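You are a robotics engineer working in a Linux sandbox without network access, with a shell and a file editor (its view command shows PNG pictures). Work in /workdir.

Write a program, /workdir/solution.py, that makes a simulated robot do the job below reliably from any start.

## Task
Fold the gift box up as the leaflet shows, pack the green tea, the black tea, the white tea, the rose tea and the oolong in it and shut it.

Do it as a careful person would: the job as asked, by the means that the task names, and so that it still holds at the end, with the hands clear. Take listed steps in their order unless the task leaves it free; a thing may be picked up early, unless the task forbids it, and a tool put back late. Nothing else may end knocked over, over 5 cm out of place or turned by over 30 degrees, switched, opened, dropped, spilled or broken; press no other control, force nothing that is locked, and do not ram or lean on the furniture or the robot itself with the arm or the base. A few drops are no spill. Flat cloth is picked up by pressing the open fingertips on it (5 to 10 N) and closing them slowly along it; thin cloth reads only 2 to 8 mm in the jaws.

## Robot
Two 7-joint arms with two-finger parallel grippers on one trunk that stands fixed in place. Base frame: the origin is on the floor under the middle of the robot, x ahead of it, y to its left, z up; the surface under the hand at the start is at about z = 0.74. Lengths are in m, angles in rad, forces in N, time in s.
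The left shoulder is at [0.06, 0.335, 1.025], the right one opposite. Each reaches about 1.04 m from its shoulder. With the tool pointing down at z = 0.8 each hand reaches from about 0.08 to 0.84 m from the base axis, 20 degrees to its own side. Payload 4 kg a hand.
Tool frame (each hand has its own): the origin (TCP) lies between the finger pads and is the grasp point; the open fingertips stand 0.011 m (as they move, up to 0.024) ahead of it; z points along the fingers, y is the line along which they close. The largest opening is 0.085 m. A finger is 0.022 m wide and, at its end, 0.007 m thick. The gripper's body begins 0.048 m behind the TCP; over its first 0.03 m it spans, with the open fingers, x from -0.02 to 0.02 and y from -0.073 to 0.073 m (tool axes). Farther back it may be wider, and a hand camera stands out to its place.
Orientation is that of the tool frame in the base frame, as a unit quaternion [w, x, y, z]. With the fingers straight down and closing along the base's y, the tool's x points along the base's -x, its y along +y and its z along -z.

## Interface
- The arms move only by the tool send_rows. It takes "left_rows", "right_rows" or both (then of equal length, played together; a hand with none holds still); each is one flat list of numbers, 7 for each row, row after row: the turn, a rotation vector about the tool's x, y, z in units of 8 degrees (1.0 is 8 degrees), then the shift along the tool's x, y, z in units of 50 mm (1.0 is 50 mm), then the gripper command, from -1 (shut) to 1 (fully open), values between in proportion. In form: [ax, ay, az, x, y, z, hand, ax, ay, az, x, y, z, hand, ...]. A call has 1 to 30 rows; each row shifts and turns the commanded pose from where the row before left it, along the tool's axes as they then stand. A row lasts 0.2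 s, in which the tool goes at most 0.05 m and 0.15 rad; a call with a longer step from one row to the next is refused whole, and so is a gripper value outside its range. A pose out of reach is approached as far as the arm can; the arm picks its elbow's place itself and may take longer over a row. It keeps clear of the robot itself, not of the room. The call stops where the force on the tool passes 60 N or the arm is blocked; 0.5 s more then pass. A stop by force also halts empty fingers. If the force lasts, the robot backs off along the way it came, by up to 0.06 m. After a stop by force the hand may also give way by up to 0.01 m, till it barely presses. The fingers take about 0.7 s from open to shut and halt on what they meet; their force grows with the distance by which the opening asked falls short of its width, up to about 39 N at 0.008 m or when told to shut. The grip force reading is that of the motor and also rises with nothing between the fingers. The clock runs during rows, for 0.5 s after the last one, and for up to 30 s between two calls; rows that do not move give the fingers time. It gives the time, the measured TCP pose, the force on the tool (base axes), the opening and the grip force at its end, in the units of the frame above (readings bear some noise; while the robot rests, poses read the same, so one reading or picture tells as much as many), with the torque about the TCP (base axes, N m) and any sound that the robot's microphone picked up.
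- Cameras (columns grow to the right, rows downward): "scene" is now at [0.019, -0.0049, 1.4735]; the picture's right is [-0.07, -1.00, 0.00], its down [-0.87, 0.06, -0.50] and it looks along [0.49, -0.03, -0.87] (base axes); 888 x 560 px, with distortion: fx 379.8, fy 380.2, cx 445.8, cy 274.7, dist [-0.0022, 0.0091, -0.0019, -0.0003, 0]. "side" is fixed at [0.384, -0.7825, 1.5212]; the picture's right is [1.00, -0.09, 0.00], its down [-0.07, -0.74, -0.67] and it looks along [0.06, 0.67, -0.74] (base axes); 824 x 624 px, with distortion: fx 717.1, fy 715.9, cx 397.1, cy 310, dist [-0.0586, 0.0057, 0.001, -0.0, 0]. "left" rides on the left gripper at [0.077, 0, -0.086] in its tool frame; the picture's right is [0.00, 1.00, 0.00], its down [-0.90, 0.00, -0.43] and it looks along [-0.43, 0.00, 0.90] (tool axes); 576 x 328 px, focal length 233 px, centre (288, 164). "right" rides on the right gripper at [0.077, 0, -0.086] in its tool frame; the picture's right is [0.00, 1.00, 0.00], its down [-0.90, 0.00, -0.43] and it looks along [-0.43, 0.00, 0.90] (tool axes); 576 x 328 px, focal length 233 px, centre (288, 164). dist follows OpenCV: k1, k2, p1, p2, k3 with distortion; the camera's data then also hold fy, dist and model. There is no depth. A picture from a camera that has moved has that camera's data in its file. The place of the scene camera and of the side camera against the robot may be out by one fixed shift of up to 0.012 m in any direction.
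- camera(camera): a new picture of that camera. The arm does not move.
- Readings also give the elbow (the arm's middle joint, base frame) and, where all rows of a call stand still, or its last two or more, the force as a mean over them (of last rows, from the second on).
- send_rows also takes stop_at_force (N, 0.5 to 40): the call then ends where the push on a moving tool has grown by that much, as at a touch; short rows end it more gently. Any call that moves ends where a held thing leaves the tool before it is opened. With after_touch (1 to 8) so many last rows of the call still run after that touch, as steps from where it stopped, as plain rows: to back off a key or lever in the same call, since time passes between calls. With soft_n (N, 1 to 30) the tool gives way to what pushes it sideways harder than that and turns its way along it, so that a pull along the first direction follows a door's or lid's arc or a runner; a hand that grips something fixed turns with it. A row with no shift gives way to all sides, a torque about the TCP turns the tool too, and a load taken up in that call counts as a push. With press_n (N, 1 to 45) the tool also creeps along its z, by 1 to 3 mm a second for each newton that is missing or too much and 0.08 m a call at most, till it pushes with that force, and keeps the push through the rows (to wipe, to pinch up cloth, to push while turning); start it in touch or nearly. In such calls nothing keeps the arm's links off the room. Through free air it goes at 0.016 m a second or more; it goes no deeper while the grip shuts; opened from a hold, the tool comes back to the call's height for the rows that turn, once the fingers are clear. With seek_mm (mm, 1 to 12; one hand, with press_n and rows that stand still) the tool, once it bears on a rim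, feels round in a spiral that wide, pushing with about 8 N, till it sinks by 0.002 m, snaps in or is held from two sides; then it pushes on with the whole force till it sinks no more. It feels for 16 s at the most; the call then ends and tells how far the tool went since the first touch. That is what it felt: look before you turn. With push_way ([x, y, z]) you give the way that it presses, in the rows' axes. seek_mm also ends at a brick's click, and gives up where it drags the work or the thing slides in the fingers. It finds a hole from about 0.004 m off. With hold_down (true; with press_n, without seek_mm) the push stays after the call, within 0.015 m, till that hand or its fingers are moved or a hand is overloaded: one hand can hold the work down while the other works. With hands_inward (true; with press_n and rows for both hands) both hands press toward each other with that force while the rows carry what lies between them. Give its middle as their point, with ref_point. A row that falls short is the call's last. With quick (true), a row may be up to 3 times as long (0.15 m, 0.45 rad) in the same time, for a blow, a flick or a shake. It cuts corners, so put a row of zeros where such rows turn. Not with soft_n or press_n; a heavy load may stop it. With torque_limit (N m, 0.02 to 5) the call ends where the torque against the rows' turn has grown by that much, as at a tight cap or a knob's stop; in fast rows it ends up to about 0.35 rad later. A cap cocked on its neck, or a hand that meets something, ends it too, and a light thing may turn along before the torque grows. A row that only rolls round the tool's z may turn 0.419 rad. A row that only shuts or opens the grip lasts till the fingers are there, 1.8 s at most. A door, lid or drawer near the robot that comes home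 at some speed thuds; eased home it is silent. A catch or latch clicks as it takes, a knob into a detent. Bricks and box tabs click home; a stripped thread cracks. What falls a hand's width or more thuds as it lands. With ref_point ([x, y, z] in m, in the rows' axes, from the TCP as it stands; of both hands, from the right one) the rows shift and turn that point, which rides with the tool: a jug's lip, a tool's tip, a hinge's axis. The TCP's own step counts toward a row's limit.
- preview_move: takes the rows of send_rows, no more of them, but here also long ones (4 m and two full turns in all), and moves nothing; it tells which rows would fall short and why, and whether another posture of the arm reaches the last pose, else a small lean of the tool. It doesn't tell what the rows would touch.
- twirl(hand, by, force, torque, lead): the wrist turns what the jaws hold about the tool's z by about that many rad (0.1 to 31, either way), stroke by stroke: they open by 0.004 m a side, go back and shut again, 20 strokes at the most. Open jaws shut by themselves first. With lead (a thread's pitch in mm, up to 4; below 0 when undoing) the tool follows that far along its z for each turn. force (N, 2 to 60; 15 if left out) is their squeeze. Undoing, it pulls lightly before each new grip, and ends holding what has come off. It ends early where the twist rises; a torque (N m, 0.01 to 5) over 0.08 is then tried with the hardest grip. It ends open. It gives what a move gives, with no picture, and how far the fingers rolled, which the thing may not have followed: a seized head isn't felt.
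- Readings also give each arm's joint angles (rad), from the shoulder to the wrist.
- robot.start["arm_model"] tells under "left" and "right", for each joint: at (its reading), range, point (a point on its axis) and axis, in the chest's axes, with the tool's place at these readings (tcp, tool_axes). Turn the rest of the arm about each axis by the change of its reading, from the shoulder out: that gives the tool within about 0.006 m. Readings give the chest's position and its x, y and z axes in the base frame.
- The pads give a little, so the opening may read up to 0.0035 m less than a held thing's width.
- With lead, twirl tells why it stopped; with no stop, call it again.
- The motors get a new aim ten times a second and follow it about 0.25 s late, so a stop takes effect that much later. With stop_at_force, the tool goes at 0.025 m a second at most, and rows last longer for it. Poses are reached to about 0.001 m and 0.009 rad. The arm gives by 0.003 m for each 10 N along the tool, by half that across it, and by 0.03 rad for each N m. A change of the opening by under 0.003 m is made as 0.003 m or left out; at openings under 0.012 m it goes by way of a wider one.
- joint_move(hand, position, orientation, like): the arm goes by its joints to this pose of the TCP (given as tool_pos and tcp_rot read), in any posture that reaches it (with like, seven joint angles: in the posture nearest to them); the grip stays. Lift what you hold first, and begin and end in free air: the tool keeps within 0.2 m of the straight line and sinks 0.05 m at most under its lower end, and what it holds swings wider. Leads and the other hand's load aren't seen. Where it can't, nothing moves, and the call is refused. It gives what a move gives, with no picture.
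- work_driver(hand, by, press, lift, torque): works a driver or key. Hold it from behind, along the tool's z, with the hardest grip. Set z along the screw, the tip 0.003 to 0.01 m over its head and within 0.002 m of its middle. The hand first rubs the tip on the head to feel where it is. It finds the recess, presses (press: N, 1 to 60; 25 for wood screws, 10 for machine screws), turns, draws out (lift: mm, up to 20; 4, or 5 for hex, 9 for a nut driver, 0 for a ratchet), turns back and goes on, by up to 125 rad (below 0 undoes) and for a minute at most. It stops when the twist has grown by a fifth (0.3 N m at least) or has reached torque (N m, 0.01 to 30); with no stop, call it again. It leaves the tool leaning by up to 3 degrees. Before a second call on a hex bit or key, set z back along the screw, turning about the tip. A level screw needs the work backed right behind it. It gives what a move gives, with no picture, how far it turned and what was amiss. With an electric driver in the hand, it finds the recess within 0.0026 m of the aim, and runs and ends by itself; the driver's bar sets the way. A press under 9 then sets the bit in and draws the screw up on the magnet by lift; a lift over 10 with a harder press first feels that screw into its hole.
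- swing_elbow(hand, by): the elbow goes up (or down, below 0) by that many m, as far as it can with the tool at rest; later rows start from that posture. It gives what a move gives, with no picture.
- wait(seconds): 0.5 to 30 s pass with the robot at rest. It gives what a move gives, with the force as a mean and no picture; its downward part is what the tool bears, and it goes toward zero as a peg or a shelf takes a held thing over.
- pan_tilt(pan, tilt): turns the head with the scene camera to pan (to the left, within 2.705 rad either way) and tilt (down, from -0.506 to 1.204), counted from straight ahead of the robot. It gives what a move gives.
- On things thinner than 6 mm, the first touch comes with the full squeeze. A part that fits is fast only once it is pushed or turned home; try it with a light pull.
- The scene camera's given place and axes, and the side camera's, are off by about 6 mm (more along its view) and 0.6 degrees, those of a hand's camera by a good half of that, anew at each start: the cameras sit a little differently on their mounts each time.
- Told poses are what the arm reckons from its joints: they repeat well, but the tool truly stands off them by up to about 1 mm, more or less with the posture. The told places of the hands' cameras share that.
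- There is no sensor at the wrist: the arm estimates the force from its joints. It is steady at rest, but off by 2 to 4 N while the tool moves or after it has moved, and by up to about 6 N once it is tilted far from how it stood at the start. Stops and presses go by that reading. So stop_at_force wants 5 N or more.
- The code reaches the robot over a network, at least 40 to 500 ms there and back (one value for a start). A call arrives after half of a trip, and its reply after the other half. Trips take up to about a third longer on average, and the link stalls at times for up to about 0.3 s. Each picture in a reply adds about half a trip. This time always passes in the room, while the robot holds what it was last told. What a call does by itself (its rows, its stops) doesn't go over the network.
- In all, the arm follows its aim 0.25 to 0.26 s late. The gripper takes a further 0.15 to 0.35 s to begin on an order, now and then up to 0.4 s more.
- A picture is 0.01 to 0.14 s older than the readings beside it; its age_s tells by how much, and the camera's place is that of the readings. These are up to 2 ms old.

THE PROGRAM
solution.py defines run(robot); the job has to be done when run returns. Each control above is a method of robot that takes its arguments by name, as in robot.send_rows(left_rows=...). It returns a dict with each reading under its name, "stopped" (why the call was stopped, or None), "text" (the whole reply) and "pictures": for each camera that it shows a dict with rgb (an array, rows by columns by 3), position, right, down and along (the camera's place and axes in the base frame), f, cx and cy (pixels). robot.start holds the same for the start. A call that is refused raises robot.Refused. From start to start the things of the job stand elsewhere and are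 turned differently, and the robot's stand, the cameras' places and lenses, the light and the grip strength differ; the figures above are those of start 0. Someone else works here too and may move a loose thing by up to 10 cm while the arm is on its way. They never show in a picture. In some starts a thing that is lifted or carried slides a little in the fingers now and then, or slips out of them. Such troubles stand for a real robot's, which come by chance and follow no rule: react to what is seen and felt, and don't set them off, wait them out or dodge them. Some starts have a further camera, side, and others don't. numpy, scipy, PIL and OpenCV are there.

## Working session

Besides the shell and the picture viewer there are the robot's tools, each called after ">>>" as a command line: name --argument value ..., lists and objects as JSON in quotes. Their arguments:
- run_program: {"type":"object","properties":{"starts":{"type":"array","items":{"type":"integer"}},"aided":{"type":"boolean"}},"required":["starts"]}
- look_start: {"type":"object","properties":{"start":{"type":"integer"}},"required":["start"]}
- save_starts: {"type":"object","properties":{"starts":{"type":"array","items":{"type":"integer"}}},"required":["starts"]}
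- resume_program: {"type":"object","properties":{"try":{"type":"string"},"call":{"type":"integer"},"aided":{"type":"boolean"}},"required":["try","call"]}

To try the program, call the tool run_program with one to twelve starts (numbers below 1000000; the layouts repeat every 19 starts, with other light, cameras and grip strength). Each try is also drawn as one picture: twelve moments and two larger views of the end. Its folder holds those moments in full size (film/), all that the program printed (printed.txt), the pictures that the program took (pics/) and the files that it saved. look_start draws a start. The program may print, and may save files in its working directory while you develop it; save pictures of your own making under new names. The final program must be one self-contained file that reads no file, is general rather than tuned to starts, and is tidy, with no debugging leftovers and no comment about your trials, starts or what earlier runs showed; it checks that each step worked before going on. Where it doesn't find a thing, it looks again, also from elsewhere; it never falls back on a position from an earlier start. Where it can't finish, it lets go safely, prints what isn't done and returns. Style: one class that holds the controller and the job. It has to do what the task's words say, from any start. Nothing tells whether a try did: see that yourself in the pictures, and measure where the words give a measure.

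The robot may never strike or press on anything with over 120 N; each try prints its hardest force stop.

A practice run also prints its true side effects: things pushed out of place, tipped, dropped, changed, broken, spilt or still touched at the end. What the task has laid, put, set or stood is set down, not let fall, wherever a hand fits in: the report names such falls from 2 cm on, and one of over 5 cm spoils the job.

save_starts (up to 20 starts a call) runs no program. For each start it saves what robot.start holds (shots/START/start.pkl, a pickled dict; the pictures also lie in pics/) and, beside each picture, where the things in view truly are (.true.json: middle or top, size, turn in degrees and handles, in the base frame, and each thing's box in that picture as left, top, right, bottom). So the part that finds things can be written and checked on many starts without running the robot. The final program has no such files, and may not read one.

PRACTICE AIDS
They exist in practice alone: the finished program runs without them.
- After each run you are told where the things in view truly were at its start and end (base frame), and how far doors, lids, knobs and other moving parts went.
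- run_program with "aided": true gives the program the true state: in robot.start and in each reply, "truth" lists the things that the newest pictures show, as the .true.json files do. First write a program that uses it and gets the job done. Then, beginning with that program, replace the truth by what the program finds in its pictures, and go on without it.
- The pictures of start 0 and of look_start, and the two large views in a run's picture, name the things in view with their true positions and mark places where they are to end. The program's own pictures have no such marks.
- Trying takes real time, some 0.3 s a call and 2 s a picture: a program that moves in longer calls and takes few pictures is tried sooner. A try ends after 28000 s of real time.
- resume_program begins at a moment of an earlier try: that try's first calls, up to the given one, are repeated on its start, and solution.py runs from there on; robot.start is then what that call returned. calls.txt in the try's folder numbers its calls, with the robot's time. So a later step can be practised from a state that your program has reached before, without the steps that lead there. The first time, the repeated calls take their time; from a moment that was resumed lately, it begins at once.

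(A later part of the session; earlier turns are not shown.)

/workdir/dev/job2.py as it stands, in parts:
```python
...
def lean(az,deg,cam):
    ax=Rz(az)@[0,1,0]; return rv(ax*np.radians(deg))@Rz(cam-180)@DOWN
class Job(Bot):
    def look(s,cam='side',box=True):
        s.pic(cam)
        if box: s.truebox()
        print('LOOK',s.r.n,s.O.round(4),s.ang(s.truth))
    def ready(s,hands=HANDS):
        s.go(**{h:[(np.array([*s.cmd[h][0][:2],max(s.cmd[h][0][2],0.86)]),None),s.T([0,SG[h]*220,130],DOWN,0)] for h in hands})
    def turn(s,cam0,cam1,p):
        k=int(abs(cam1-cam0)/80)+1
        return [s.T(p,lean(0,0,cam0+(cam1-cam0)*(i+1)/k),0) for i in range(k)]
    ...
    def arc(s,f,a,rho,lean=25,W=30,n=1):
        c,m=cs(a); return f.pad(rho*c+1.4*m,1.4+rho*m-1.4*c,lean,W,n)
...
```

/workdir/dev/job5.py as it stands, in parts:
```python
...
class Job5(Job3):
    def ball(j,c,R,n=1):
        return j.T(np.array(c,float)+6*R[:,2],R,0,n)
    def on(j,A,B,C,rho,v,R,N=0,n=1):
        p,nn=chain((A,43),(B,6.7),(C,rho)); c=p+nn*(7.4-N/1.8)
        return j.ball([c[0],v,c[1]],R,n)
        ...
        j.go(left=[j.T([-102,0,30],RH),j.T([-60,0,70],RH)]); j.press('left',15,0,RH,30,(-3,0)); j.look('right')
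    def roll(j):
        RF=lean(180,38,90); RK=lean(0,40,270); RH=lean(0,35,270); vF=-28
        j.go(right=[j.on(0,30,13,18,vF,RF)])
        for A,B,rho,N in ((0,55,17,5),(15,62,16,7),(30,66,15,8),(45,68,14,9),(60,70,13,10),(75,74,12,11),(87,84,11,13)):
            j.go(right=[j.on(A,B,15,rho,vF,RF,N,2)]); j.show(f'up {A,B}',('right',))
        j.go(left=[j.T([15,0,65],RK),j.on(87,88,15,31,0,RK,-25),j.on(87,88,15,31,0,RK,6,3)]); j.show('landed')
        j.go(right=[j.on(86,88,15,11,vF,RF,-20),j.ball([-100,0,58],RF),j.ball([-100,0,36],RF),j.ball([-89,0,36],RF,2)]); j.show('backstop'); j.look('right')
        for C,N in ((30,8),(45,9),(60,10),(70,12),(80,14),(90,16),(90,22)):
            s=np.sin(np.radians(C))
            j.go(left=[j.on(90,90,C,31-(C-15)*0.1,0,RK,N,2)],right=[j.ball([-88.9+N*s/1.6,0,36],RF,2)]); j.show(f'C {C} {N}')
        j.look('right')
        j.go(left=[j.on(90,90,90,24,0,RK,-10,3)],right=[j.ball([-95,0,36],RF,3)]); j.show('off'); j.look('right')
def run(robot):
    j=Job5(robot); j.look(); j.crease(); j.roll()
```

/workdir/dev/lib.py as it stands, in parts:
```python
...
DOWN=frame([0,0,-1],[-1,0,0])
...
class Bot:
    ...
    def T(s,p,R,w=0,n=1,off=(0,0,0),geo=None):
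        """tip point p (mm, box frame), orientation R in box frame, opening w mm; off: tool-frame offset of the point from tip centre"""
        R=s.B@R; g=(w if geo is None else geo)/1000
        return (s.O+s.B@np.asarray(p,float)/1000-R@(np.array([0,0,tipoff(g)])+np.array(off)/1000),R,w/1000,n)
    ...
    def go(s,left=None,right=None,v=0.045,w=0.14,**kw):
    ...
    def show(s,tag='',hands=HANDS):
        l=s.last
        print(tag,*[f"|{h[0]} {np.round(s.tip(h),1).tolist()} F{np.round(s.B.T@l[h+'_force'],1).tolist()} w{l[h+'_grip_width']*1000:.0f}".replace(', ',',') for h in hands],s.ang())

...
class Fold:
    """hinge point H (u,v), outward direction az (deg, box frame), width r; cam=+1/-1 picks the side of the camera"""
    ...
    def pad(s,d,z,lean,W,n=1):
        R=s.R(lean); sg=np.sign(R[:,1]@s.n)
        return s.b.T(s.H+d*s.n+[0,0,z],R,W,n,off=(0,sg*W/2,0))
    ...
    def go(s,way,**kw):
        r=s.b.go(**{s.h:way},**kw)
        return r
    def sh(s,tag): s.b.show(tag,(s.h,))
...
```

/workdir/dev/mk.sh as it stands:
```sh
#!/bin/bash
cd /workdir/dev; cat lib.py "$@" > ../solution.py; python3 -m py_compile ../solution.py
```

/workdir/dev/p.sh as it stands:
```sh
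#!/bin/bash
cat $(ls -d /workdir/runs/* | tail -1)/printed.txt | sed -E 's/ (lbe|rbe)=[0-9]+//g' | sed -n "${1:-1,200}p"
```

>>> resume_program --try "037_start12" --call 54 --aided true

```text
start 12: the program ran to its end; ended at 178 s after 51 calls; force stops 0; side effects: none; picture: runs/041_start12/film.png
truly, at the start (base frame, m): gift box middle [0.471, -0.014, 0.741], turned -84.0 degrees; green tea middle [0.501, 0.21, 0.748], turned 168.0 degrees; gift box inside top [0.473, -0.014, 0.743], turned -84.0 degrees; black tea middle [0.411, 0.303, 0.748], turned -75.0 degrees; white tea middle [0.583, 0.335, 0.748], turned 116.0 degrees; rose tea middle [0.588, -0.208, 0.748], turned -134.0 degrees; oolong middle [0.475, -0.318, 0.748], turned -174.0 degrees; gift box right side middle [0.482, -0.126, 0.741], turned to 0.0 degrees (shut 90.0, open 0.0); gift box right back ear middle [0.584, -0.116, 0.741], turned to 0.0 degrees (shut 90.0, open 0.0); gift box right front ear middle [0.378, -0.137, 0.741], turned to -0.0 degrees (shut 90.0, open 0.0); gift box back wall middle [0.574, -0.004, 0.741], turned to -0.0 degrees (shut 90.0, open 0.0); gift box right lid wing middle [0.685, -0.097, 0.741], turned to 0.0 degrees (shut 90.0, open 0.0); gift box front wall middle [0.368, -0.024, 0.741], turned to -0.0 degrees (shut 90.0, open 0.0); gift box left side middle [0.46, 0.099, 0.741], turned to 0.0 degrees (shut 90.0, open 0.0); gift box wall top middle [0.344, -0.027, 0.741], turned to -0.0 degrees (shut 90.0, open 0.0); gift box lid middle [0.671, 0.006, 0.741], turned to 0.0 degrees (shut 90.0, open 0.0)
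truly, at the end (base frame, m): gift box middle [0.465, -0.011, 0.742], turned -84.0 degrees; green tea middle [0.501, 0.21, 0.748], turned 168.0 degrees; gift box inside top [0.466, -0.011, 0.743], turned -84.0 degrees; black tea middle [0.411, 0.303, 0.748], turned -75.0 degrees; white tea middle [0.583, 0.335, 0.748], turned 116.0 degrees; rose tea middle [0.588, -0.208, 0.748], turned -134.0 degrees; oolong middle [0.475, -0.318, 0.748], turned -174.0 degrees; gift box inner wall middle [0.328, -0.025, 0.768], turned to 12.9 degrees (shut 90.0, open 0.0); gift box front wall middle [0.362, -0.022, 0.742], turned to 2.5 degrees (shut 90.0, open 0.0); gift box wall top middle [0.338, -0.024, 0.746], turned to 50.7 degrees (shut 90.0, open 0.0); gift box right front ear middle [0.394, -0.083, 0.763], turned to 92.4 degrees (shut 90.0, open 0.0); gift box left front ear middle [0.381, 0.046, 0.764], turned to 91.5 degrees (shut 90.0, open 0.0); gift box right side middle [0.474, -0.103, 0.763], turned to 89.1 degrees (shut 90.0, open 0.0); gift box left side middle [0.455, 0.081, 0.763], turned to 87.5 degrees (shut 90.0, open 0.0); gift box right back ear middle [0.548, -0.071, 0.763], turned to 92.2 degrees (shut 90.0, open 0.0); gift box left back ear middle [0.535, 0.064, 0.764], turned to 91.8 degrees (shut 90.0, open 0.0)
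truly, parts that move: gift box right side turns from 90 (shut) to 0 (open) degrees: 0 at the start, 0 to 89.1 on the way, 89.1 at the end; gift box right back ear turns from 90 (shut) to 0 (open) degrees: 0 at the start, 0 to 92.3 on the way, 92.2 at the end; gift box right front ear turns from 90 (shut) to 0 (open) degrees: -0 at the start, -0 to 92.5 on the way, 92.4 at the end; gift box back wall turns from 90 (shut) to 0 (open) degrees: -0 at the start, -0 to -0 on the way, 0 at the end; gift box right lid wing turns from 90 (shut) to 0 (open) degrees: 0 at the start, 0 to 0 on the way, 0 at the end; gift box front wall turns from 90 (shut) to 0 (open) degrees: -0 at the start, -0 to 12.4 on the way, 2.5 at the end; gift box left side turns from 90 (shut) to 0 (open) degrees: 0 at the start, 0 to 87.6 on the way, 87.5 at the end; gift box wall top turns from 90 (shut) to 0 (open) degrees: -0 at the start, -0 to 100.6 on the way, 50.7 at the end
 rbe=92 lbe=92 rs=89 ls=88
up (30, 66) |r [-113.3,-28.9,40.5] F[-1.5,-0.5,1.9] w0 box[0,0,1]-84 iw=21 wt=84 fw=12 rfe=92 rbe=92 lbe=92 rs=89 ls=88
up (45, 68) |r [-100.6,-28.2,46.7] F[-1.0,0.5,1.2] w0 box[0,0,1]-84 iw=24 wt=93 fw=11 rfe=92 rbe=92 lbe=92 rs=89 ls=88
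up (60, 70) |r [-86.4,-28.5,48.8] F[-1.3,0.5,1.9] w0 box[0,0,1]-84 iw=25 rfe=92 wt=101 fw=12 rbe=92 lbe=92 rs=89 ls=88
up (75, 74) |r [-72.3,-28.6,46.0] F[0.8,-0.6,1.9] w0 box[0,0,1]-84 rfe=92 iw=13 fw=2 wt=51 rbe=92 lbe=92 rs=89 ls=88
up (87, 84) |r [-63.0,-28.1,39.9] F[1.1,-0.2,1.5] w0 box[0,0,1]-84 rfe=92 fw=2 iw=13 wt=51 rbe=92 lbe=92 rs=89 ls=88
landed |l [-50.1,0.3,38.7] F[-0.3,1.1,1.2] w0 |r [-62.9,-28.1,39.9] F[1.5,0.3,0.9] w0 box[-1,1,2]-84 rfe=92 fw=2 iw=13 wt=51 lfe=92 rs=89 ls=88 rbe=92 lbe=92
backstop |l [-49.9,0.3,38.8] F[-0.1,1.2,1.0] w0 |r [-85.4,-0.6,31.4] F[2.2,-0.0,1.7] w0 box[-1,1,2]-84 iw=13 fw=2 wt=51 rfe=92 lfe=92 rs=89 ls=88 rbe=92 lbe=92
LOOK 41 [ 0.465 -0.011  0.74 ] box[0,0,2]-84 iw=13 fw=2 wt=51 rfe=92 lfe=92 rs=89 ls=88 rbe=92 lbe=92
C 30 8 |l [-52.7,-0.1,27.1] F[-0.0,0.6,0.2] w0 |r [-83.3,-0.6,31.5] F[2.2,0.3,1.1] w0 box[0,0,2]-84 iw=13 fw=2 wt=51 rfe=92 lfe=92 rs=89 ls=88 rbe=92 lbe=92
C 45 9 |l [-57.5,-0.1,21.2] F[0.5,0.6,0.8] w0 |r [-81.0,-0.3,31.3] F[1.6,0.2,1.5] w0 box[0,0,2]-84 iw=13 fw=2 wt=51 lfe=92 rfe=92 rs=89 ls=88 rbe=92 lbe=92
C 60 10 |l [-64.0,0.3,17.9] F[0.9,0.8,0.5] w0 |r [-80.3,-0.5,31.6] F[1.7,0.3,1.7] w0 box[0,0,2]-84 iw=13 fw=2 wt=51 rfe=92 lfe=92 rs=89 ls=88 rbe=92 lbe=92
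C 70 12 |l [-69.7,0.1,15.7] F[0.5,0.7,0.4] w0 |r [-79.0,-0.5,31.3] F[1.4,1.2,1.9] w0 box[0,0,2]-84 fw=2 iw=13 wt=51 rfe=92 lfe=92 rs=89 ls=88 rbe=92 lbe=92
C 80 14 |l [-73.7,1.0,15.3] F[3.5,1.3,-0.6] w0 |r [-78.3,-0.4,31.1] F[-0.8,-0.2,1.8] w0 box[0,0,2]-84 fw=2 iw=13 wt=51 lfe=92 rfe=92 ls=88 rs=89 lbe=92 rbe=92
C 90 16 |l [-75.5,0.8,15.9] F[7.1,0.9,-2.0] w0 |r [-79.8,-0.3,31.2] F[-4.9,-0.6,2.9] w0 box[0,0,2]-84 iw=13 fw=2 wt=51 lfe=92 rfe=92 ls=88 rs=89 lbe=92 rbe=92
C 90 22 |l [-75.3,2.0,16.1] F[13.2,1.8,-3.7] w0 |r [-79.4,0.8,31.0] F[-12.8,-1.6,3.7] w0 box[0,0,2]-84 iw=13 fw=2 wt=51 lfe=92 rfe=92 ls=88 rs=89 lbe=92 rbe=92
LOOK 49 [ 0.465 -0.011  0.74 ] box[0,0,2]-84 fw=2 iw=13 wt=51 lfe=92 rfe=92 ls=88 rs=89 lbe=92 rbe=92
off |l [-66.6,0.6,15.6] F[-1.1,0.7,-0.1] w0 |r [-91.3,-0.1,31.5] F[2.2,0.2,0.8] w0 box[0,0,2]-84 iw=13 fw=2 wt=51 rfe=92 lfe=92 rs=89 ls=88 rbe=92 lbe=92
LOOK 51 [ 0.465 -0.011  0.74 ] box[0,0,2]-84 iw=13 fw=2 wt=51 rfe=92 lfe=92 rs=89 ls=88 rbe=92 lbe=92
```

```bash
cd /workdir
python3 - <<'E'
s=open('dev/job5.py').read()
i=s.index("    def roll(j):"); k=s.index("def run(robot)")
s=s[:i]+'''    def roll(j):
        RF=lean(180,38,90); RK=lean(0,40,270); RH=lean(0,35,270); vF=-30
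        f=Fold(j,'right',(-81.5,vF),180,47,cam=-1); W=85
        f.go([f.pad(75,15,33,W,4),f.pad(62,1,33,W,2),f.pad(50,1,33,W,2)]); f.sh('near')
        f.go([f.pad(40,1,33,W,2)]); f.sh('push')
        for a,rho in ((12,39),(25,38),(40,37),(55,36),(70,36),(87,36)):
            f.go([j.arc(f,a,rho,33+a*0.12,W,2)]); f.sh(f'up {a}')
        def O(u,z,ln,W,n=2):   # outer finger's pad edge at (u,z)
            R=f.R(ln); sg=np.sign(R[:,1]@f.n)
            f.go([j.T([u,vF,z],R,W,n,off=(0,sg*W/2,0))]); f.sh(f'O {u,z,ln,W}')
        O(-82,36,45,40,6); O(-82,36,35,37); O(-82,36,25,36); O(-82,35,14,35)
        j.go(left=[j.T([15,0,65],RK),j.on(87,88,15,28,0,RK,-25),j.on(87,88,15,28,0,RK,8,3)]); j.show('landed')
        O(-84,37,25,45,3); f.sh('let go')
        j.go(right=[j.T([-95,vF,95],RF,45),j.ball([-110,0,80],RF,3),j.ball([-105,0,36],RF),j.ball([-89,0,36],RF,2)]); j.show('backstop'); j.look('right')
        for C,N in ((30,6),(45,7),(60,8),(70,10),(80,12),(90,14),(90,20)):
            s=np.sin(np.radians(C))
            j.go(left=[j.on(90,90,C,28,0,RK,N,2)],right=[j.ball([-88.9+N*s/1.6,0,36],RF,2)]); j.show(f'C {C} {N}')
        j.look('right')
        j.go(left=[j.on(90,90,90,28,0,RK,-10,3)],right=[j.ball([-95,0,36],RF,3)]); j.show('off'); j.look('right')
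'''+s[k:]
open('dev/job5.py','w').write(s)
E
dev/mk.sh job2.py job3.py job5.py
```

```text
(no output)
```

>>> resume_program --try "037_start12" --call 54 --aided true

```text
start 12: the program ran to its end; ended at 186 s after 57 calls; force stops 0; side effects: gb box inner is still touched; gb box front is still touched; picture: runs/042_start12/film.png
truly, at the start (base frame, m): gift box middle [0.471, -0.014, 0.741], turned -84.0 degrees; green tea middle [0.501, 0.21, 0.748], turned 168.0 degrees; gift box inside top [0.473, -0.014, 0.743], turned -84.0 degrees; black tea middle [0.411, 0.303, 0.748], turned -75.0 degrees; white tea middle [0.583, 0.335, 0.748], turned 116.0 degrees; rose tea middle [0.588, -0.208, 0.748], turned -134.0 degrees; oolong middle [0.475, -0.318, 0.748], turned -174.0 degrees; gift box right side middle [0.482, -0.126, 0.741], turned to 0.0 degrees (shut 90.0, open 0.0); gift box right back ear middle [0.584, -0.116, 0.741], turned to 0.0 degrees (shut 90.0, open 0.0); gift box right front ear middle [0.378, -0.137, 0.741], turned to -0.0 degrees (shut 90.0, open 0.0); gift box back wall middle [0.574, -0.004, 0.741], turned to -0.0 degrees (shut 90.0, open 0.0); gift box right lid wing middle [0.685, -0.097, 0.741], turned to 0.0 degrees (shut 90.0, open 0.0); gift box front wall middle [0.368, -0.024, 0.741], turned to -0.0 degrees (shut 90.0, open 0.0); gift box left side middle [0.46, 0.099, 0.741], turned to 0.0 degrees (shut 90.0, open 0.0); gift box wall top middle [0.344, -0.027, 0.741], turned to -0.0 degrees (shut 90.0, open 0.0); gift box lid middle [0.671, 0.006, 0.741], turned to 0.0 degrees (shut 90.0, open 0.0)
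truly, at the end (base frame, m): gift box middle [0.463, -0.011, 0.741], turned -83.0 degrees; green tea middle [0.501, 0.21, 0.748], turned 168.0 degrees; gift box inside top [0.465, -0.011, 0.743], turned -83.0 degrees; black tea middle [0.411, 0.303, 0.748], turned -75.0 degrees; white tea middle [0.583, 0.335, 0.748], turned 116.0 degrees; rose tea middle [0.588, -0.208, 0.748], turned -134.0 degrees; oolong middle [0.475, -0.318, 0.748], turned -174.0 degrees; gift box inner wall middle [0.398, -0.02, 0.764], turned to 56.9 degrees (shut 90.0, open 0.0); gift box wall top middle [0.386, -0.021, 0.784], turned to 97.8 degrees (shut 90.0, open 0.0); gift box front wall middle [0.382, -0.022, 0.763], turned to 90.5 degrees (shut 90.0, open 0.0); gift box left front ear middle [0.378, 0.042, 0.763], turned to 90.8 degrees (shut 90.0, open 0.0); gift box right front ear middle [0.394, -0.085, 0.763], turned to 90.8 degrees (shut 90.0, open 0.0); gift box left side middle [0.452, 0.079, 0.763], turned to 90.5 degrees (shut 90.0, open 0.0); gift box right side middle [0.475, -0.102, 0.763], turned to 90.3 degrees (shut 90.0, open 0.0); gift box left back ear middle [0.532, 0.065, 0.763], turned to 91.7 degrees (shut 90.0, open 0.0); gift box right back ear middle [0.548, -0.068, 0.763], turned to 92.2 degrees (shut 90.0, open 0.0)
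truly, parts that move: gift box right side turns from 90 (shut) to 0 (open) degrees: 0 at the start, 0 to 90.3 on the way, 90.3 at the end; gift box right back ear turns from 90 (shut) to 0 (open) degrees: 0 at the start, 0 to 92.3 on the way, 92.2 at the end; gift box right front ear turns from 90 (shut) to 0 (open) degrees: -0 at the start, -0 to 92.6 on the way, 90.8 at the end; gift box back wall turns from 90 (shut) to 0 (open) degrees: -0 at the start, -0 to -0 on the way, 0 at the end; gift box right lid wing turns from 90 (shut) to 0 (open) degrees: 0 at the start, 0 to 0 on the way, 0 at the end; gift box front wall turns from 90 (shut) to 0 (open) degrees: -0 at the start, -0 to 90.7 on the way, 90.5 at the end; gift box left side turns from 90 (shut) to 0 (open) degrees: 0 at the start, 0 to 90.5 on the way, 90.5 at the end; gift box wall top turns from 90 (shut) to 0 (open) degrees: -0 at the start, -0 to 98.4 on the way, 97.8 at the end
,47.4] F[0.4,0.5,2.6] w37 box[2,0,1]-84 wt=60 iw=16 fw=85 rfe=92 rbe=92 lbe=92 rs=89 ls=87
O (-82, 36, 25, 36) |r [-67.0,-30.6,45.1] F[1.2,-1.6,3.7] w37 box[2,0,1]-84 wt=68 iw=18 fw=84 rfe=92 rbe=92 lbe=92 rs=89 ls=87
O (-82, 35, 14, 35) |r [-66.1,-30.5,40.8] F[0.1,-1.3,5.8] w35 box[2,0,1]-84 wt=77 iw=20 fw=87 rfe=92 rbe=92 lbe=92 rs=89 ls=87
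landed |l [-53.0,0.3,39.7] F[1.6,1.9,6.3] w0 |r [-66.1,-30.6,39.6] F[0.3,-0.7,2.2] w35 box[1,0,1]-83 iw=24 wt=86 fw=87 rfe=92 lfe=90 rs=89 ls=88 lbe=92 rbe=92
O (-84, 37, 25, 45) |r [-64.4,-30.9,46.7] F[0.7,-0.4,0.9] w45 box[1,0,1]-83 iw=24 wt=87 fw=86 rfe=92 lfe=90 ls=88 rs=89 lbe=92 rbe=92
let go |r [-64.4,-30.9,46.7] F[0.7,-0.4,0.9] w45 box[1,0,1]-83 iw=24 wt=87 fw=86 rfe=92 lfe=90 ls=88 rs=89 lbe=92 rbe=92
backstop |l [-52.6,0.3,39.1] F[2.3,1.3,4.3] w0 |r [-87.4,-0.0,31.2] F[-0.1,-0.2,0.2] w0 box[2,0,1]-83 wt=87 iw=24 fw=87 lfe=91 rfe=91 ls=88 rs=89 lbe=92 rbe=92
LOOK 47 [ 0.469 -0.012  0.74 ] box[0,0,1]-83 wt=87 iw=24 fw=87 lfe=91 rfe=91 ls=88 rs=89 lbe=92 rbe=92
C 30 6 |l [-52.4,0.6,30.9] F[2.3,0.4,4.9] w0 |r [-84.6,-0.3,31.5] F[-0.4,0.9,1.5] w0 box[2,0,1]-83 wt=95 iw=28 fw=91 rfe=92 lfe=94 ls=90 rs=90 lbe=92 rbe=92
C 45 7 |l [-55.1,0.4,26.4] F[5.0,1.6,9.0] w0 |r [-84.5,-0.4,31.6] F[-2.6,1.3,1.3] w0 box[2,0,1]-83 wt=98 iw=37 fw=91 rfe=92 lfe=93 ls=90 rs=90 lbe=92 rbe=92
C 60 8 |l [-58.9,0.3,19.9] F[5.0,1.5,6.7] w0 |r [-84.4,-0.4,31.6] F[-4.8,-0.1,2.3] w0 box[2,0,1]-83 iw=56 wt=98 fw=91 lfe=92 rfe=92 ls=90 rs=90 rbe=92 lbe=92
C 70 10 |l [-59.3,0.3,19.7] F[11.7,-0.4,9.8] w0 |r [-84.5,-0.4,31.5] F[-6.9,-0.2,2.8] w0 box[2,0,1]-83 iw=56 wt=98 fw=91 lfe=92 rfe=92 ls=90 rs=90 lbe=92 rbe=92
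C 80 12 |l [-59.9,0.2,19.4] F[18.2,-0.6,12.9] w0 |r [-84.5,-0.4,31.6] F[-10.4,-0.1,3.7] w0 box[2,0,1]-83 iw=56 wt=98 fw=91 lfe=92 rfe=92 ls=90 rs=90 lbe=92 rbe=92
C 90 14 |l [-62.0,0.9,19.6] F[23.1,1.1,11.8] w0 |r [-86.8,0.1,31.5] F[-14.6,-0.6,5.0] w0 box[0,1,1]-83 iw=56 wt=98 fw=91 lfe=91 rfe=91 ls=90 rs=90 lbe=92 rbe=92
C 90 20 |l [-62.2,0.8,19.6] F[28.2,0.4,11.3] w0 |r [-86.8,0.1,31.6] F[-22.2,-2.5,6.6] w0 box[0,1,1]-83 iw=57 wt=98 fw=91 lfe=91 rfe=91 ls=90 rs=90 lbe=92 rbe=92
LOOK 55 [ 0.469 -0.011  0.74 ] box[0,0,1]-83 iw=57 wt=98 fw=91 lfe=91 rfe=91 ls=90 rs=90 lbe=92 rbe=92
off |l [-64.3,0.6,14.3] F[4.3,1.3,6.5] w0 |r [-92.4,-1.0,32.0] F[0.2,0.4,2.2] w0 box[-6,1,1]-83 iw=57 wt=98 fw=90 lfe=91 rfe=91 ls=90 rs=90 lbe=92 rbe=92
LOOK 57 [ 0.463 -0.011  0.74 ] box[0,0,1]-83 iw=57 wt=98 fw=90 lfe=91 rfe=91 ls=90 rs=90 lbe=92 rbe=92
```

```bash
cd /workdir; dev/p.sh 16,30
```

```text
LOOK 31 [ 0.467 -0.012  0.74 ] box[0,0,1]-84 iw=14 wt=45 rs=89 ls=88 rfe=92
near |r [-97.9,-30.8,25.6] F[-0.4,-0.7,5.9] w85 box[0,0,1]-84 rfe=92 iw=13 wt=45 rs=89 ls=88
push |r [-90.5,-29.9,25.6] F[-7.1,-1.1,7.4] w86 box[0,0,1]-84 rfe=92 fw=2 wt=48 iw=14 rs=89 lfe=92
up 12 |r [-88.5,-30.6,31.2] F[-3.4,-0.0,-1.3] w86 box[0,0,1]-84 rfe=92 fw=10 iw=14 wt=48 rs=89 ls=88
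up 25 |r [-87.0,-30.3,39.1] F[-5.5,0.9,-1.2] w86 box[0,0,1]-84 rfe=92 iw=14 fw=20 wt=48 rs=89 ls=88
up 40 |r [-81.5,-31.0,49.6] F[-4.9,-0.8,0.6] w86 box[0,0,1]-84 iw=14 rfe=92 wt=46 fw=35 rs=89 ls=88
up 55 |r [-73.6,-30.3,56.6] F[-3.0,-0.1,0.7] w85 box[0,0,1]-84 iw=14 wt=45 rfe=92 fw=50 rs=89 ls=88
up 70 |r [-66.5,-30.6,61.7] F[-2.9,1.3,0.8] w85 box[0,0,1]-84 iw=14 wt=45 rfe=92 fw=62 rs=89 ls=88
up 87 |r [-56.1,-30.4,66.7] F[-2.9,-0.1,1.1] w85 box[0,0,1]-84 iw=14 wt=45 rfe=92 fw=81 rs=89 ls=88
O (-82, 36, 45, 40) |r [-69.4,-30.7,51.3] F[1.2,-0.2,2.6] w40 box[2,0,1]-84 wt=51 iw=14 fw=83 rfe=93 rs=89 ls=87
O (-82, 36, 35, 37) |r [-67.7,-30.5,47.4] F[0.4,0.5,2.6] w37 box[2,0,1]-84 wt=60 iw=16 fw=85 rfe=92 rs=89 ls=87
O (-82, 36, 25, 36) |r [-67.0,-30.6,45.1] F[1.2,-1.6,3.7] w37 box[2,0,1]-84 wt=68 iw=18 fw=84 rfe=92 rs=89 ls=87
O (-82, 35, 14, 35) |r [-66.1,-30.5,40.8] F[0.1,-1.3,5.8] w35 box[2,0,1]-84 wt=77 iw=20 fw=87 rfe=92 rs=89 ls=87
landed |l [-53.0,0.3,39.7] F[1.6,1.9,6.3] w0 |r [-66.1,-30.6,39.6] F[0.3,-0.7,2.2] w35 box[1,0,1]-83 iw=24 wt=86 fw=87 rfe=92 lfe=90 rs=89 ls=88
O (-84, 37, 25, 45) |r [-64.4,-30.9,46.7] F[0.7,-0.4,0.9] w45 box[1,0,1]-83 iw=24 wt=87 fw=86 rfe=92 lfe=90 ls=88 rs=89
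```

```bash
cd /workdir
python3 - <<'E'
s=open('dev/job5.py').read()
i=s.index("        for C,N in ((30,6)"); k=s.index("def run(robot)")
s=s[:i]+'''        for C,N in ((30,6),(45,7),(60,8),(70,10)):
            s=np.sin(np.radians(C))
            j.go(left=[j.on(90,90,C,28,0,RK,N,2)],right=[j.ball([-88.9+N*s/1.6,0,36],RF,2)]); j.show(f'C {C} {N}')
        j.go(left=[j.ball([-45,0,30],RK,3),j.ball([-20,0,60],RK)],right=[j.ball([-95,0,36],RF,3),j.ball([-110,0,60],RF)]); j.show('off')
        j.go(left=[j.T([0,200,130],lean(0,0,270))],right=[j.T([-70,0,80],lean(0,0,90),50)]); j.look('right')
    def snap(j):
        R=lean(0,0,90)
        def O(u,z,W,n=2):
            j.go(right=[j.T([u+W/2,0,z],R,W,n)]); j.show(f'O {u,z,W} g{j.last["right_grip_force"]:.0f}',('right',))
        O(-90,60,50); O(-90,4.5,50,4); O(-84,4.5,36); O(-83,4.5,28); O(-83,5,24); O(-83,6,20); O(-83,7,16); O(-83,7,12); O(-83,7,9); O(-83,7,5); j.look('right')
        O(-83,2,5); O(-88,6,24,4); O(-88,60,24); j.look('right')
'''+s[k:].replace("j.roll()","j.roll(); j.snap()")
open('dev/job5.py','w').write(s)
E
dev/mk.sh job2.py job3.py job5.py
```

```text
(no output)
```

>>> resume_program --try "037_start12" --call 54 --aided true

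```text
start 12: the program ran to its end; ended at 201 s after 68 calls; force stops 0; side effects: none; picture: runs/043_start12/film.png
truly, at the start (base frame, m): gift box middle [0.471, -0.014, 0.741], turned -84.0 degrees; green tea middle [0.501, 0.21, 0.748], turned 168.0 degrees; gift box inside top [0.473, -0.014, 0.743], turned -84.0 degrees; black tea middle [0.411, 0.303, 0.748], turned -75.0 degrees; white tea middle [0.583, 0.335, 0.748], turned 116.0 degrees; rose tea middle [0.588, -0.208, 0.748], turned -134.0 degrees; oolong middle [0.475, -0.318, 0.748], turned -174.0 degrees; gift box right side middle [0.482, -0.126, 0.741], turned to 0.0 degrees (shut 90.0, open 0.0); gift box right back ear middle [0.584, -0.116, 0.741], turned to 0.0 degrees (shut 90.0, open 0.0); gift box right front ear middle [0.378, -0.137, 0.741], turned to -0.0 degrees (shut 90.0, open 0.0); gift box back wall middle [0.574, -0.004, 0.741], turned to -0.0 degrees (shut 90.0, open 0.0); gift box right lid wing middle [0.685, -0.097, 0.741], turned to 0.0 degrees (shut 90.0, open 0.0); gift box front wall middle [0.368, -0.024, 0.741], turned to -0.0 degrees (shut 90.0, open 0.0); gift box left side middle [0.46, 0.099, 0.741], turned to 0.0 degrees (shut 90.0, open 0.0); gift box wall top middle [0.344, -0.027, 0.741], turned to -0.0 degrees (shut 90.0, open 0.0); gift box lid middle [0.671, 0.006, 0.741], turned to 0.0 degrees (shut 90.0, open 0.0)
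truly, at the end (base frame, m): gift box middle [0.509, -0.006, 0.742], turned -83.0 degrees; green tea middle [0.501, 0.21, 0.748], turned 168.0 degrees; gift box inside top [0.511, -0.006, 0.743], turned -83.0 degrees; black tea middle [0.411, 0.303, 0.748], turned -75.0 degrees; white tea middle [0.583, 0.335, 0.748], turned 116.0 degrees; rose tea middle [0.588, -0.208, 0.748], turned -134.0 degrees; oolong middle [0.475, -0.318, 0.748], turned -174.0 degrees; gift box inner wall middle [0.397, -0.019, 0.777], turned to 27.3 degrees (shut 90.0, open 0.0); gift box wall top middle [0.387, -0.021, 0.756], turned to 78.2 degrees (shut 90.0, open 0.0); gift box front wall middle [0.407, -0.018, 0.747], turned to 14.4 degrees (shut 90.0, open 0.0); gift box left front ear middle [0.425, 0.05, 0.764], turned to 91.7 degrees (shut 90.0, open 0.0); gift box right front ear middle [0.44, -0.08, 0.764], turned to 92.6 degrees (shut 90.0, open 0.0); gift box left side middle [0.498, 0.086, 0.763], turned to 86.7 degrees (shut 90.0, open 0.0); gift box right side middle [0.52, -0.098, 0.763], turned to 88.3 degrees (shut 90.0, open 0.0); gift box left back ear middle [0.578, 0.07, 0.764], turned to 91.6 degrees (shut 90.0, open 0.0); gift box right back ear middle [0.594, -0.065, 0.764], turned to 92.0 degrees (shut 90.0, open 0.0)
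truly, parts that move: gift box right side turns from 90 (shut) to 0 (open) degrees: 0 at the start, 0 to 90.4 on the way, 88.3 at the end; gift box right back ear turns from 90 (shut) to 0 (open) degrees: 0 at the start, 0 to 92.3 on the way, 92 at the end; gift box right front ear turns from 90 (shut) to 0 (open) degrees: -0 at the start, -0 to 102.7 on the way, 92.6 at the end; gift box back wall turns from 90 (shut) to 0 (open) degrees: -0 at the start, -0 to -0 on the way, 0 at the end; gift box right lid wing turns from 90 (shut) to 0 (open) degrees: 0 at the start, 0 to 0 on the way, 0 at the end; gift box front wall turns from 90 (shut) to 0 (open) degrees: -0 at the start, -0 to 90.7 on the way, 14.4 at the end; gift box left side turns from 90 (shut) to 0 (open) degrees: 0 at the start, 0 to 90.5 on the way, 86.7 at the end; gift box wall top turns from 90 (shut) to 0 (open) degrees: -0 at the start, -0 to 146.7 on the way, 78.2 at the end
3 rfe=92 ls=90 rs=90 lbe=92 rbe=92
C 60 8 |l [-59.7,-0.1,20.2] F[6.2,0.8,7.4] w0 |r [-85.0,-0.5,31.8] F[-4.7,-0.2,1.5] w0 box[2,0,1]-84 iw=56 wt=98 fw=91 lfe=92 rfe=92 ls=90 rs=90 lbe=92 rbe=92
C 70 10 |l [-60.1,0.1,19.9] F[12.9,-0.6,10.8] w0 |r [-85.1,-0.5,31.9] F[-8.9,-1.7,2.9] w0 box[2,0,1]-84 iw=56 wt=98 fw=91 lfe=92 rfe=92 ls=90 rs=90 lbe=92 rbe=92
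off |l [-24.6,0.6,54.5] F[-0.1,1.6,-1.3] w0 |r [-107.0,-0.8,55.8] F[2.6,-0.5,0.5] w0 box[0,-1,2]-84 iw=27 wt=55 fw=51 lfe=89 rfe=89 ls=88 rs=89 lbe=92 rbe=92
LOOK 53 [ 0.471 -0.012  0.74 ] box[0,0,2]-84 iw=27 wt=55 fw=51 lfe=89 rfe=89 ls=88 rs=89 lbe=92 rbe=92
O (-90, 60, 50) g0 |r [-65.5,-0.5,60.1] F[0.3,0.5,0.4] w50 box[0,0,2]-84 iw=27 wt=55 fw=51 lfe=89 rfe=89 ls=88 rs=89 lbe=92 rbe=92
O (-90, 4.5, 50) g1 |r [-66.6,0.3,6.8] F[-0.2,-1.3,5.1] w52 box[24,0,2]-84 iw=50 fw=0 wt=116 lfe=93 rfe=93 ls=88 rs=89 lbe=92 rbe=92
O (-84, 4.5, 36) g2 |r [-67.0,0.4,6.8] F[-0.3,-1.5,4.9] w38 box[29,0,2]-84 iw=48 fw=0 wt=120 lfe=94 rfe=94 ls=88 rs=89 lbe=92 rbe=92
O (-83, 4.5, 28) g13 |r [-68.2,0.5,11.5] F[2.3,-1.1,14.8] w32 box[29,0,2]-84 iw=38 wt=120 lfe=92 rfe=92 ls=88 rs=89 lbe=92 rbe=92
O (-83, 5, 24) g14 |r [-68.0,0.2,14.3] F[3.4,-2.3,18.3] w28 box[29,0,2]-84 iw=34 wt=119 lfe=92 rfe=92 ls=88 rs=89 lbe=92 rbe=92
O (-83, 6, 20) g11 |r [-67.9,0.3,17.1] F[5.8,-2.4,21.0] w23 box[29,0,2]-84 iw=34 wt=115 lfe=92 rfe=92 ls=88 rs=89 lbe=92 rbe=92
O (-83, 7, 16) g9 |r [-68.2,0.4,18.7] F[8.9,-3.1,20.6] w19 box[29,0,2]-84 iw=39 wt=108 lfe=92 rfe=92 ls=88 rs=89 lbe=92 rbe=92
O (-83, 7, 12) g23 |r [-70.9,1.1,18.8] F[9.2,-1.7,22.5] w19 box[26,1,2]-84 iw=39 wt=107 lfe=92 rfe=92 ls=88 rs=89 lbe=92 rbe=92
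O (-83, 7, 9) g25 |r [-71.9,1.0,21.4] F[10.2,-3.7,28.4] w16 box[26,1,2]-84 iw=39 wt=102 lfe=92 rfe=92 ls=88 rs=89 lbe=92 rbe=92
O (-83, 7, 5) g41 |r [-72.2,1.1,22.2] F[10.9,-3.9,29.0] w16 box[26,1,2]-84 iw=41 wt=100 lfe=92 rfe=92 ls=88 rs=89 lbe=92 rbe=92
LOOK 64 [ 0.497 -0.008  0.74 ] box[0,0,2]-84 iw=41 wt=100 lfe=92 rfe=92 ls=88 rs=89 lbe=92 rbe=92
O (-83, 2, 5) g41 |r [-85.0,1.7,13.2] F[-6.6,-4.1,25.0] w16 box[4,3,2]-83 iw=12 wt=147 lfe=95 rfe=95 ls=88 rs=89 lbe=92 rbe=92
O (-88, 6, 24) g1 |r [-77.7,0.5,7.4] F[-0.6,-0.6,2.7] w24 box[6,1,2]-83 iw=40 wt=140 lfe=102 rfe=103 ls=87 rs=88 lbe=92 rbe=92
O (-88, 60, 24) g0 |r [-77.0,-0.6,60.4] F[0.5,-1.3,-0.2] w24 box[12,1,2]-83 iw=27 wt=78 fw=14 lfe=92 rfe=93 ls=87 rs=88 lbe=92 rbe=92
LOOK 68 [ 0.509 -0.006  0.74 ] box[0,0,2]-83 iw=27 wt=78 fw=14 lfe=92 rfe=93 ls=87 rs=88 lbe=92 rbe=92
```

```bash
cd /workdir
python3 - <<'E'
s=open('dev/job5.py').read()
i=s.index("        j.go(left=[j.T([15,0,65],RK)"); k=s.index("def run(robot)")
s=s[:i]+'''        vK=25
        j.go(left=[j.T([15,vK,65],RK),j.on(87,88,15,28,vK,RK,-25),j.on(87,88,15,28,vK,RK,8,3)]); j.show('landed')
        O(-82.5,35,5,55,3)
        for C,N in ((30,6),(45,7),(58,8)):
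            j.go(left=[j.on(90,92,C,28,vK,RK,N,2)]); j.show(f'C {C} {N}')
        O(-90,35,0,55); O(-90,4.5,0,55,4); j.show('low'); j.look('right')
        O(-84,4.5,0,36); O(-83,4.5,0,28); O(-83,5,0,24); j.show('grip')
        j.go(left=[j.ball([-30,vK,35],RK,2),j.ball([-10,vK,70],RK)]); j.show('K off')
        for a in ((-83,6,0,20),(-83,7,0,16),(-83,7,0,12),(-83,7,0,9),(-83,7,0,5)): O(*a)
        j.look('right')
        O(-83,2,0,5); O(-88,6,0,24,4); O(-88,60,0,24); j.look('right')
'''+s[k:].replace("; j.snap()","")
s=s.replace("vF=-30","vF=-20").replace("f.sh(f'O {u,z,ln,W}')","f.sh(f'O {u,z,ln,W} g{j.last[\"right_grip_force\"]:.0f}')")
open('dev/job5.py','w').write(s)
E
dev/mk.sh job2.py job3.py job5.py
```

```text
(no output)
```

>>> resume_program --try "037_start12" --call 54 --aided true

```text
start 12: the program ran to its end; ended at 195 s after 64 calls; force stops 0; side effects: none; picture: runs/044_start12/film.png
truly, at the start (base frame, m): gift box middle [0.471, -0.014, 0.741], turned -84.0 degrees; green tea middle [0.501, 0.21, 0.748], turned 168.0 degrees; gift box inside top [0.473, -0.014, 0.743], turned -84.0 degrees; black tea middle [0.411, 0.303, 0.748], turned -75.0 degrees; white tea middle [0.583, 0.335, 0.748], turned 116.0 degrees; rose tea middle [0.588, -0.208, 0.748], turned -134.0 degrees; oolong middle [0.475, -0.318, 0.748], turned -174.0 degrees; gift box right side middle [0.482, -0.126, 0.741], turned to 0.0 degrees (shut 90.0, open 0.0); gift box right back ear middle [0.584, -0.116, 0.741], turned to 0.0 degrees (shut 90.0, open 0.0); gift box right front ear middle [0.378, -0.137, 0.741], turned to -0.0 degrees (shut 90.0, open 0.0); gift box back wall middle [0.574, -0.004, 0.741], turned to -0.0 degrees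 (shut 90.0, open 0.0); gift box right lid wing middle [0.685, -0.097, 0.741], turned to 0.0 degrees (shut 90.0, open 0.0); gift box front wall middle [0.368, -0.024, 0.741], turned to -0.0 degrees (shut 90.0, open 0.0); gift box left side middle [0.46, 0.099, 0.741], turned to 0.0 degrees (shut 90.0, open 0.0); gift box wall top middle [0.344, -0.027, 0.741], turned to -0.0 degrees (shut 90.0, open 0.0); gift box lid middle [0.671, 0.006, 0.741], turned to 0.0 degrees (shut 90.0, open 0.0)
truly, at the end (base frame, m): gift box middle [0.453, -0.011, 0.742], turned -82.0 degrees; green tea middle [0.501, 0.21, 0.748], turned 168.0 degrees; gift box inside top [0.455, -0.01, 0.743], turned -82.0 degrees; black tea middle [0.411, 0.303, 0.748], turned -75.0 degrees; white tea middle [0.583, 0.335, 0.748], turned 116.0 degrees; rose tea middle [0.588, -0.208, 0.748], turned -134.0 degrees; oolong middle [0.475, -0.318, 0.748], turned -174.0 degrees; gift box wall top middle [0.376, -0.022, 0.785], turned to 77.2 degrees (shut 90.0, open 0.0); gift box inner wall middle [0.379, -0.021, 0.765], turned to 101.6 degrees (shut 90.0, open 0.0); gift box front wall middle [0.372, -0.022, 0.763], turned to 89.5 degrees (shut 90.0, open 0.0); gift box right front ear middle [0.385, -0.086, 0.763], turned to 89.5 degrees (shut 90.0, open 0.0); gift box left side middle [0.441, 0.08, 0.763], turned to 88.7 degrees (shut 90.0, open 0.0); gift box left back ear middle [0.521, 0.067, 0.763], turned to 91.5 degrees (shut 90.0, open 0.0); gift box left front ear middle [0.367, 0.043, 0.764], turned to 89.5 degrees (shut 90.0, open 0.0); gift box right side middle [0.466, -0.102, 0.763], turned to 89.2 degrees (shut 90.0, open 0.0); gift box back wall middle [0.556, 0.004, 0.742], turned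 to -0.1 degrees (shut 90.0, open 0.0)
truly, parts that move: gift box right side turns from 90 (shut) to 0 (open) degrees: 0 at the start, 0 to 90.2 on the way, 89.2 at the end; gift box right back ear turns from 90 (shut) to 0 (open) degrees: 0 at the start, 0 to 92.3 on the way, 92.2 at the end; gift box right front ear turns from 90 (shut) to 0 (open) degrees: -0 at the start, -0 to 92.7 on the way, 89.5 at the end; gift box back wall turns from 90 (shut) to 0 (open) degrees: -0 at the start, -0.6 to 1.8 on the way, -0.1 at the end; gift box right lid wing turns from 90 (shut) to 0 (open) degrees: 0 at the start, 0 to 0 on the way, 0 at the end; gift box front wall turns from 90 (shut) to 0 (open) degrees: -0 at the start, -0 to 89.9 on the way, 89.5 at the end; gift box left side turns from 90 (shut) to 0 (open) degrees: 0 at the start, 0 to 90.2 on the way, 88.7 at the end; gift box wall top turns from 90 (shut) to 0 (open) degrees: -0 at the start, -0 to 97.9 on the way, 77.2 at the end
0, 55) g0 |r [-63.4,-19.6,35.2] F[1.3,-0.4,0.5] w55 box[-6,2,1]-82 wt=97 iw=46 fw=89 lfe=90 rfe=90 ls=90 rs=90 lbe=92 rbe=92
O (-90, 4.5, 0, 55) g0 |r [-63.6,-20.0,4.4] F[1.1,-0.6,0.7] w55 box[-6,2,1]-82 iw=46 fw=88 wt=97 rfe=90 lfe=90 ls=90 rs=90 lbe=92 rbe=92
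low |l [-61.4,24.8,18.9] F[2.1,2.0,4.1] w0 |r [-63.6,-20.0,4.4] F[1.1,-0.6,0.7] w55 box[-6,2,1]-82 iw=46 fw=88 wt=97 rfe=90 lfe=90 ls=90 rs=90 lbe=92 rbe=92
LOOK 50 [ 0.46  -0.011  0.74 ] box[0,0,1]-82 iw=46 fw=88 wt=97 rfe=90 lfe=90 ls=90 rs=90 lbe=92 rbe=92
O (-84, 4.5, 0, 36) g0 |r [-66.4,-20.4,5.3] F[1.1,-0.1,1.9] w36 box[0,0,1]-82 iw=46 fw=88 wt=97 rfe=90 lfe=90 ls=90 rs=90 lbe=92 rbe=92
O (-83, 4.5, 0, 28) g4 |r [-69.4,-20.2,5.0] F[1.3,-1.1,1.8] w30 box[-1,1,3]-82 iw=54 fw=88 wt=97 rfe=90 lfe=90 ls=90 rs=90 lbe=92 bw=1
O (-83, 5, 0, 24) g3 |r [-71.0,-19.8,5.7] F[0.9,-1.2,0.9] w25 box[-1,0,3]-82 iw=62 fw=88 wt=96 rfe=90 lfe=90 ls=90 rs=90 lbe=92 bw=1
grip |l [-56.0,25.8,16.6] F[-0.1,1.0,0.2] w0 |r [-71.0,-19.8,5.7] F[0.9,-1.2,0.9] w25 box[-1,0,3]-82 iw=62 fw=88 wt=96 rfe=90 lfe=90 ls=90 rs=90 lbe=92 bw=1
K off |l [-14.4,25.3,65.7] F[0.1,0.1,-0.3] w0 |r [-71.3,-20.8,5.2] F[1.2,-1.0,1.3] w23 box[0,0,3]-82 iw=75 fw=88 wt=86 rfe=90 lfe=90 ls=89 rs=89 lbe=92 bw=1
O (-83, 6, 0, 20) g6 |r [-72.9,-20.0,6.5] F[0.7,-0.9,-0.4] w22 box[-1,0,4]-82 iw=76 fw=88 wt=86 rfe=90 lfe=90 ls=89 rs=89 lbe=92 bw=0
O (-83, 7, 0, 16) g14 |r [-75.5,-19.9,7.5] F[0.3,-2.3,-0.2] w20 box[-2,0,4]-82 iw=84 fw=88 wt=81 rfe=90 lfe=90 ls=89 rs=89 lbe=92 bw=1
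O (-83, 7, 0, 12) g18 |r [-77.8,-20.4,8.1] F[-0.1,-2.0,2.0] w16 box[-3,0,4]-82 iw=96 fw=89 wt=75 rfe=90 lfe=90 ls=89 rs=89 lbe=92 bw=2
O (-83, 7, 0, 9) g13 |r [-79.2,-20.3,7.6] F[0.6,-1.6,0.5] w12 box[-3,0,4]-82 iw=105 fw=90 wt=70 rfe=90 lfe=90 ls=89 lbe=92 rs=89 bw=2
O (-83, 7, 0, 5) g16 |r [-81.3,-19.9,7.0] F[1.4,-1.8,0.5] w9 box[-3,0,6]-82 iw=109 fw=90 wt=71 rfe=90 lfe=90 ls=89 lbe=92 rs=89 bw=-1
LOOK 60 [ 0.457 -0.011  0.74 ] box[0,0,6]-82 iw=109 fw=90 wt=71 rfe=90 lfe=90 ls=89 lbe=92 rs=89 bw=-1
O (-83, 2, 0, 5) g16 |r [-80.9,-19.9,2.9] F[1.2,-1.3,3.3] w9 box[-3,0,2]-82 iw=109 fw=90 wt=71 rfe=90 lfe=90 ls=89 lbe=92 rs=89
O (-88, 6, 0, 24) g0 |r [-76.3,-20.3,6.5] F[1.6,-1.7,0.5] w24 box[-4,1,2]-82 iw=102 fw=90 wt=77 rfe=90 lfe=90 ls=89 rs=89 lbe=92
O (-88, 60, 0, 24) g0 |r [-76.1,-20.3,61.4] F[0.7,-0.8,0.5] w24 box[-4,1,2]-82 wt=77 iw=102 fw=90 rfe=90 ls=89 lbe=92 lfe=90 rs=89
LOOK 64 [ 0.453 -0.011  0.74 ] box[0,0,2]-82 wt=77 iw=102 fw=90 rfe=90 ls=89 lbe=92 lfe=90 rs=89
```

```bash
cd /workdir; dev/p.sh 26,36
```

```text
O (-82, 36, 35, 37) g0 |r [-68.2,-20.4,47.1] F[1.3,0.6,2.1] w37 box[2,0,1]-84 wt=61 iw=16 fw=84 rfe=92 lfe=92 rs=89
O (-82, 36, 25, 36) g0 |r [-66.6,-20.2,44.7] F[-1.1,-0.7,2.3] w37 box[2,0,1]-84 wt=68 iw=18 fw=85 rfe=92 lfe=92 rs=89
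O (-82, 35, 14, 35) g0 |r [-65.6,-19.8,40.4] F[0.7,-1.9,4.4] w34 box[2,0,1]-84 wt=77 iw=20 fw=88 rfe=92 lfe=91 rs=89
landed |l [-52.9,25.5,39.9] F[0.7,0.3,4.9] w0 |r [-66.0,-20.9,39.1] F[0.3,-2.4,2.0] w34 box[2,0,1]-84 wt=86 iw=25 fw=87 rfe=92 lfe=90 ls=88 rs=89
O (-82.5, 35, 5, 55) g0 |r [-56.0,-19.9,37.4] F[-0.5,-0.4,1.2] w55 box[2,0,1]-84 iw=25 wt=87 fw=86 rfe=91 lfe=90 ls=88 rs=89
C 30 6 |l [-53.2,25.4,30.2] F[0.5,1.8,5.4] w0 |r [-55.6,-20.3,37.4] F[0.4,-0.8,0.8] w55 box[2,0,1]-84 wt=97 iw=28 fw=89 rfe=91 lfe=91 ls=90 rs=90
C 45 7 |l [-55.5,24.8,25.2] F[3.3,1.7,7.4] w0 |r [-55.7,-20.3,37.4] F[0.3,-0.8,0.8] w55 box[1,0,1]-84 wt=98 iw=39 fw=89 lfe=91 rfe=91 ls=90 rs=90
C 58 8 |l [-60.2,24.7,19.9] F[3.8,2.2,6.6] w0 |r [-56.4,-20.4,37.3] F[-1.2,-1.5,0.4] w55 box[-1,1,1]-83 wt=98 iw=51 fw=89 lfe=90 rfe=90 ls=90 rs=90
O (-90, 35, 0, 55) g0 |r [-63.4,-19.6,35.2] F[1.3,-0.4,0.5] w55 box[-6,2,1]-82 wt=97 iw=46 fw=89 lfe=90 rfe=90 ls=90 rs=90
O (-90, 4.5, 0, 55) g0 |r [-63.6,-20.0,4.4] F[1.1,-0.6,0.7] w55 box[-6,2,1]-82 iw=46 fw=88 wt=97 rfe=90 lfe=90 ls=90 rs=90
low |l [-61.4,24.8,18.9] F[2.1,2.0,4.1] w0 |r [-63.6,-20.0,4.4] F[1.1,-0.6,0.7] w55 box[-6,2,1]-82 iw=46 fw=88 wt=97 rfe=90 lfe=90 ls=90 rs=90
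```

```bash
cd /workdir
tail -3 runs/044_start12/calls.txt; cat > dev/r9.py <<'E'
def run(robot):
    j=Job5(robot); j.look()
    j.go(right=j.turn(90,180,[-78,0,70]))
    j.go(right=[j.T([-78,0,52],DOWN)]); j.show('above')
    for z in (47,44,41,38,35,32):
        j.go(right=[j.T([-78,0,z],DOWN,0,2)]); j.show(f'z {z}',('right',)); print([k for k in j.last if 'left' not in k and 'right' not in k]) if z==47 else 0
        if 'click' in j.last['text']: print(j.last['text'])
    j.go(right=[j.T([-78,0,70],DOWN)]); j.look('right'); j.go(left=j.turn(270,180,[0,220,130])); j.ready(); j.look()
E
dev/mk.sh job2.py job3.py job5.py r9.py
```

```text
116 194.1 s send_rows
117 195.0 s send_rows
118 195.1 s camera
```

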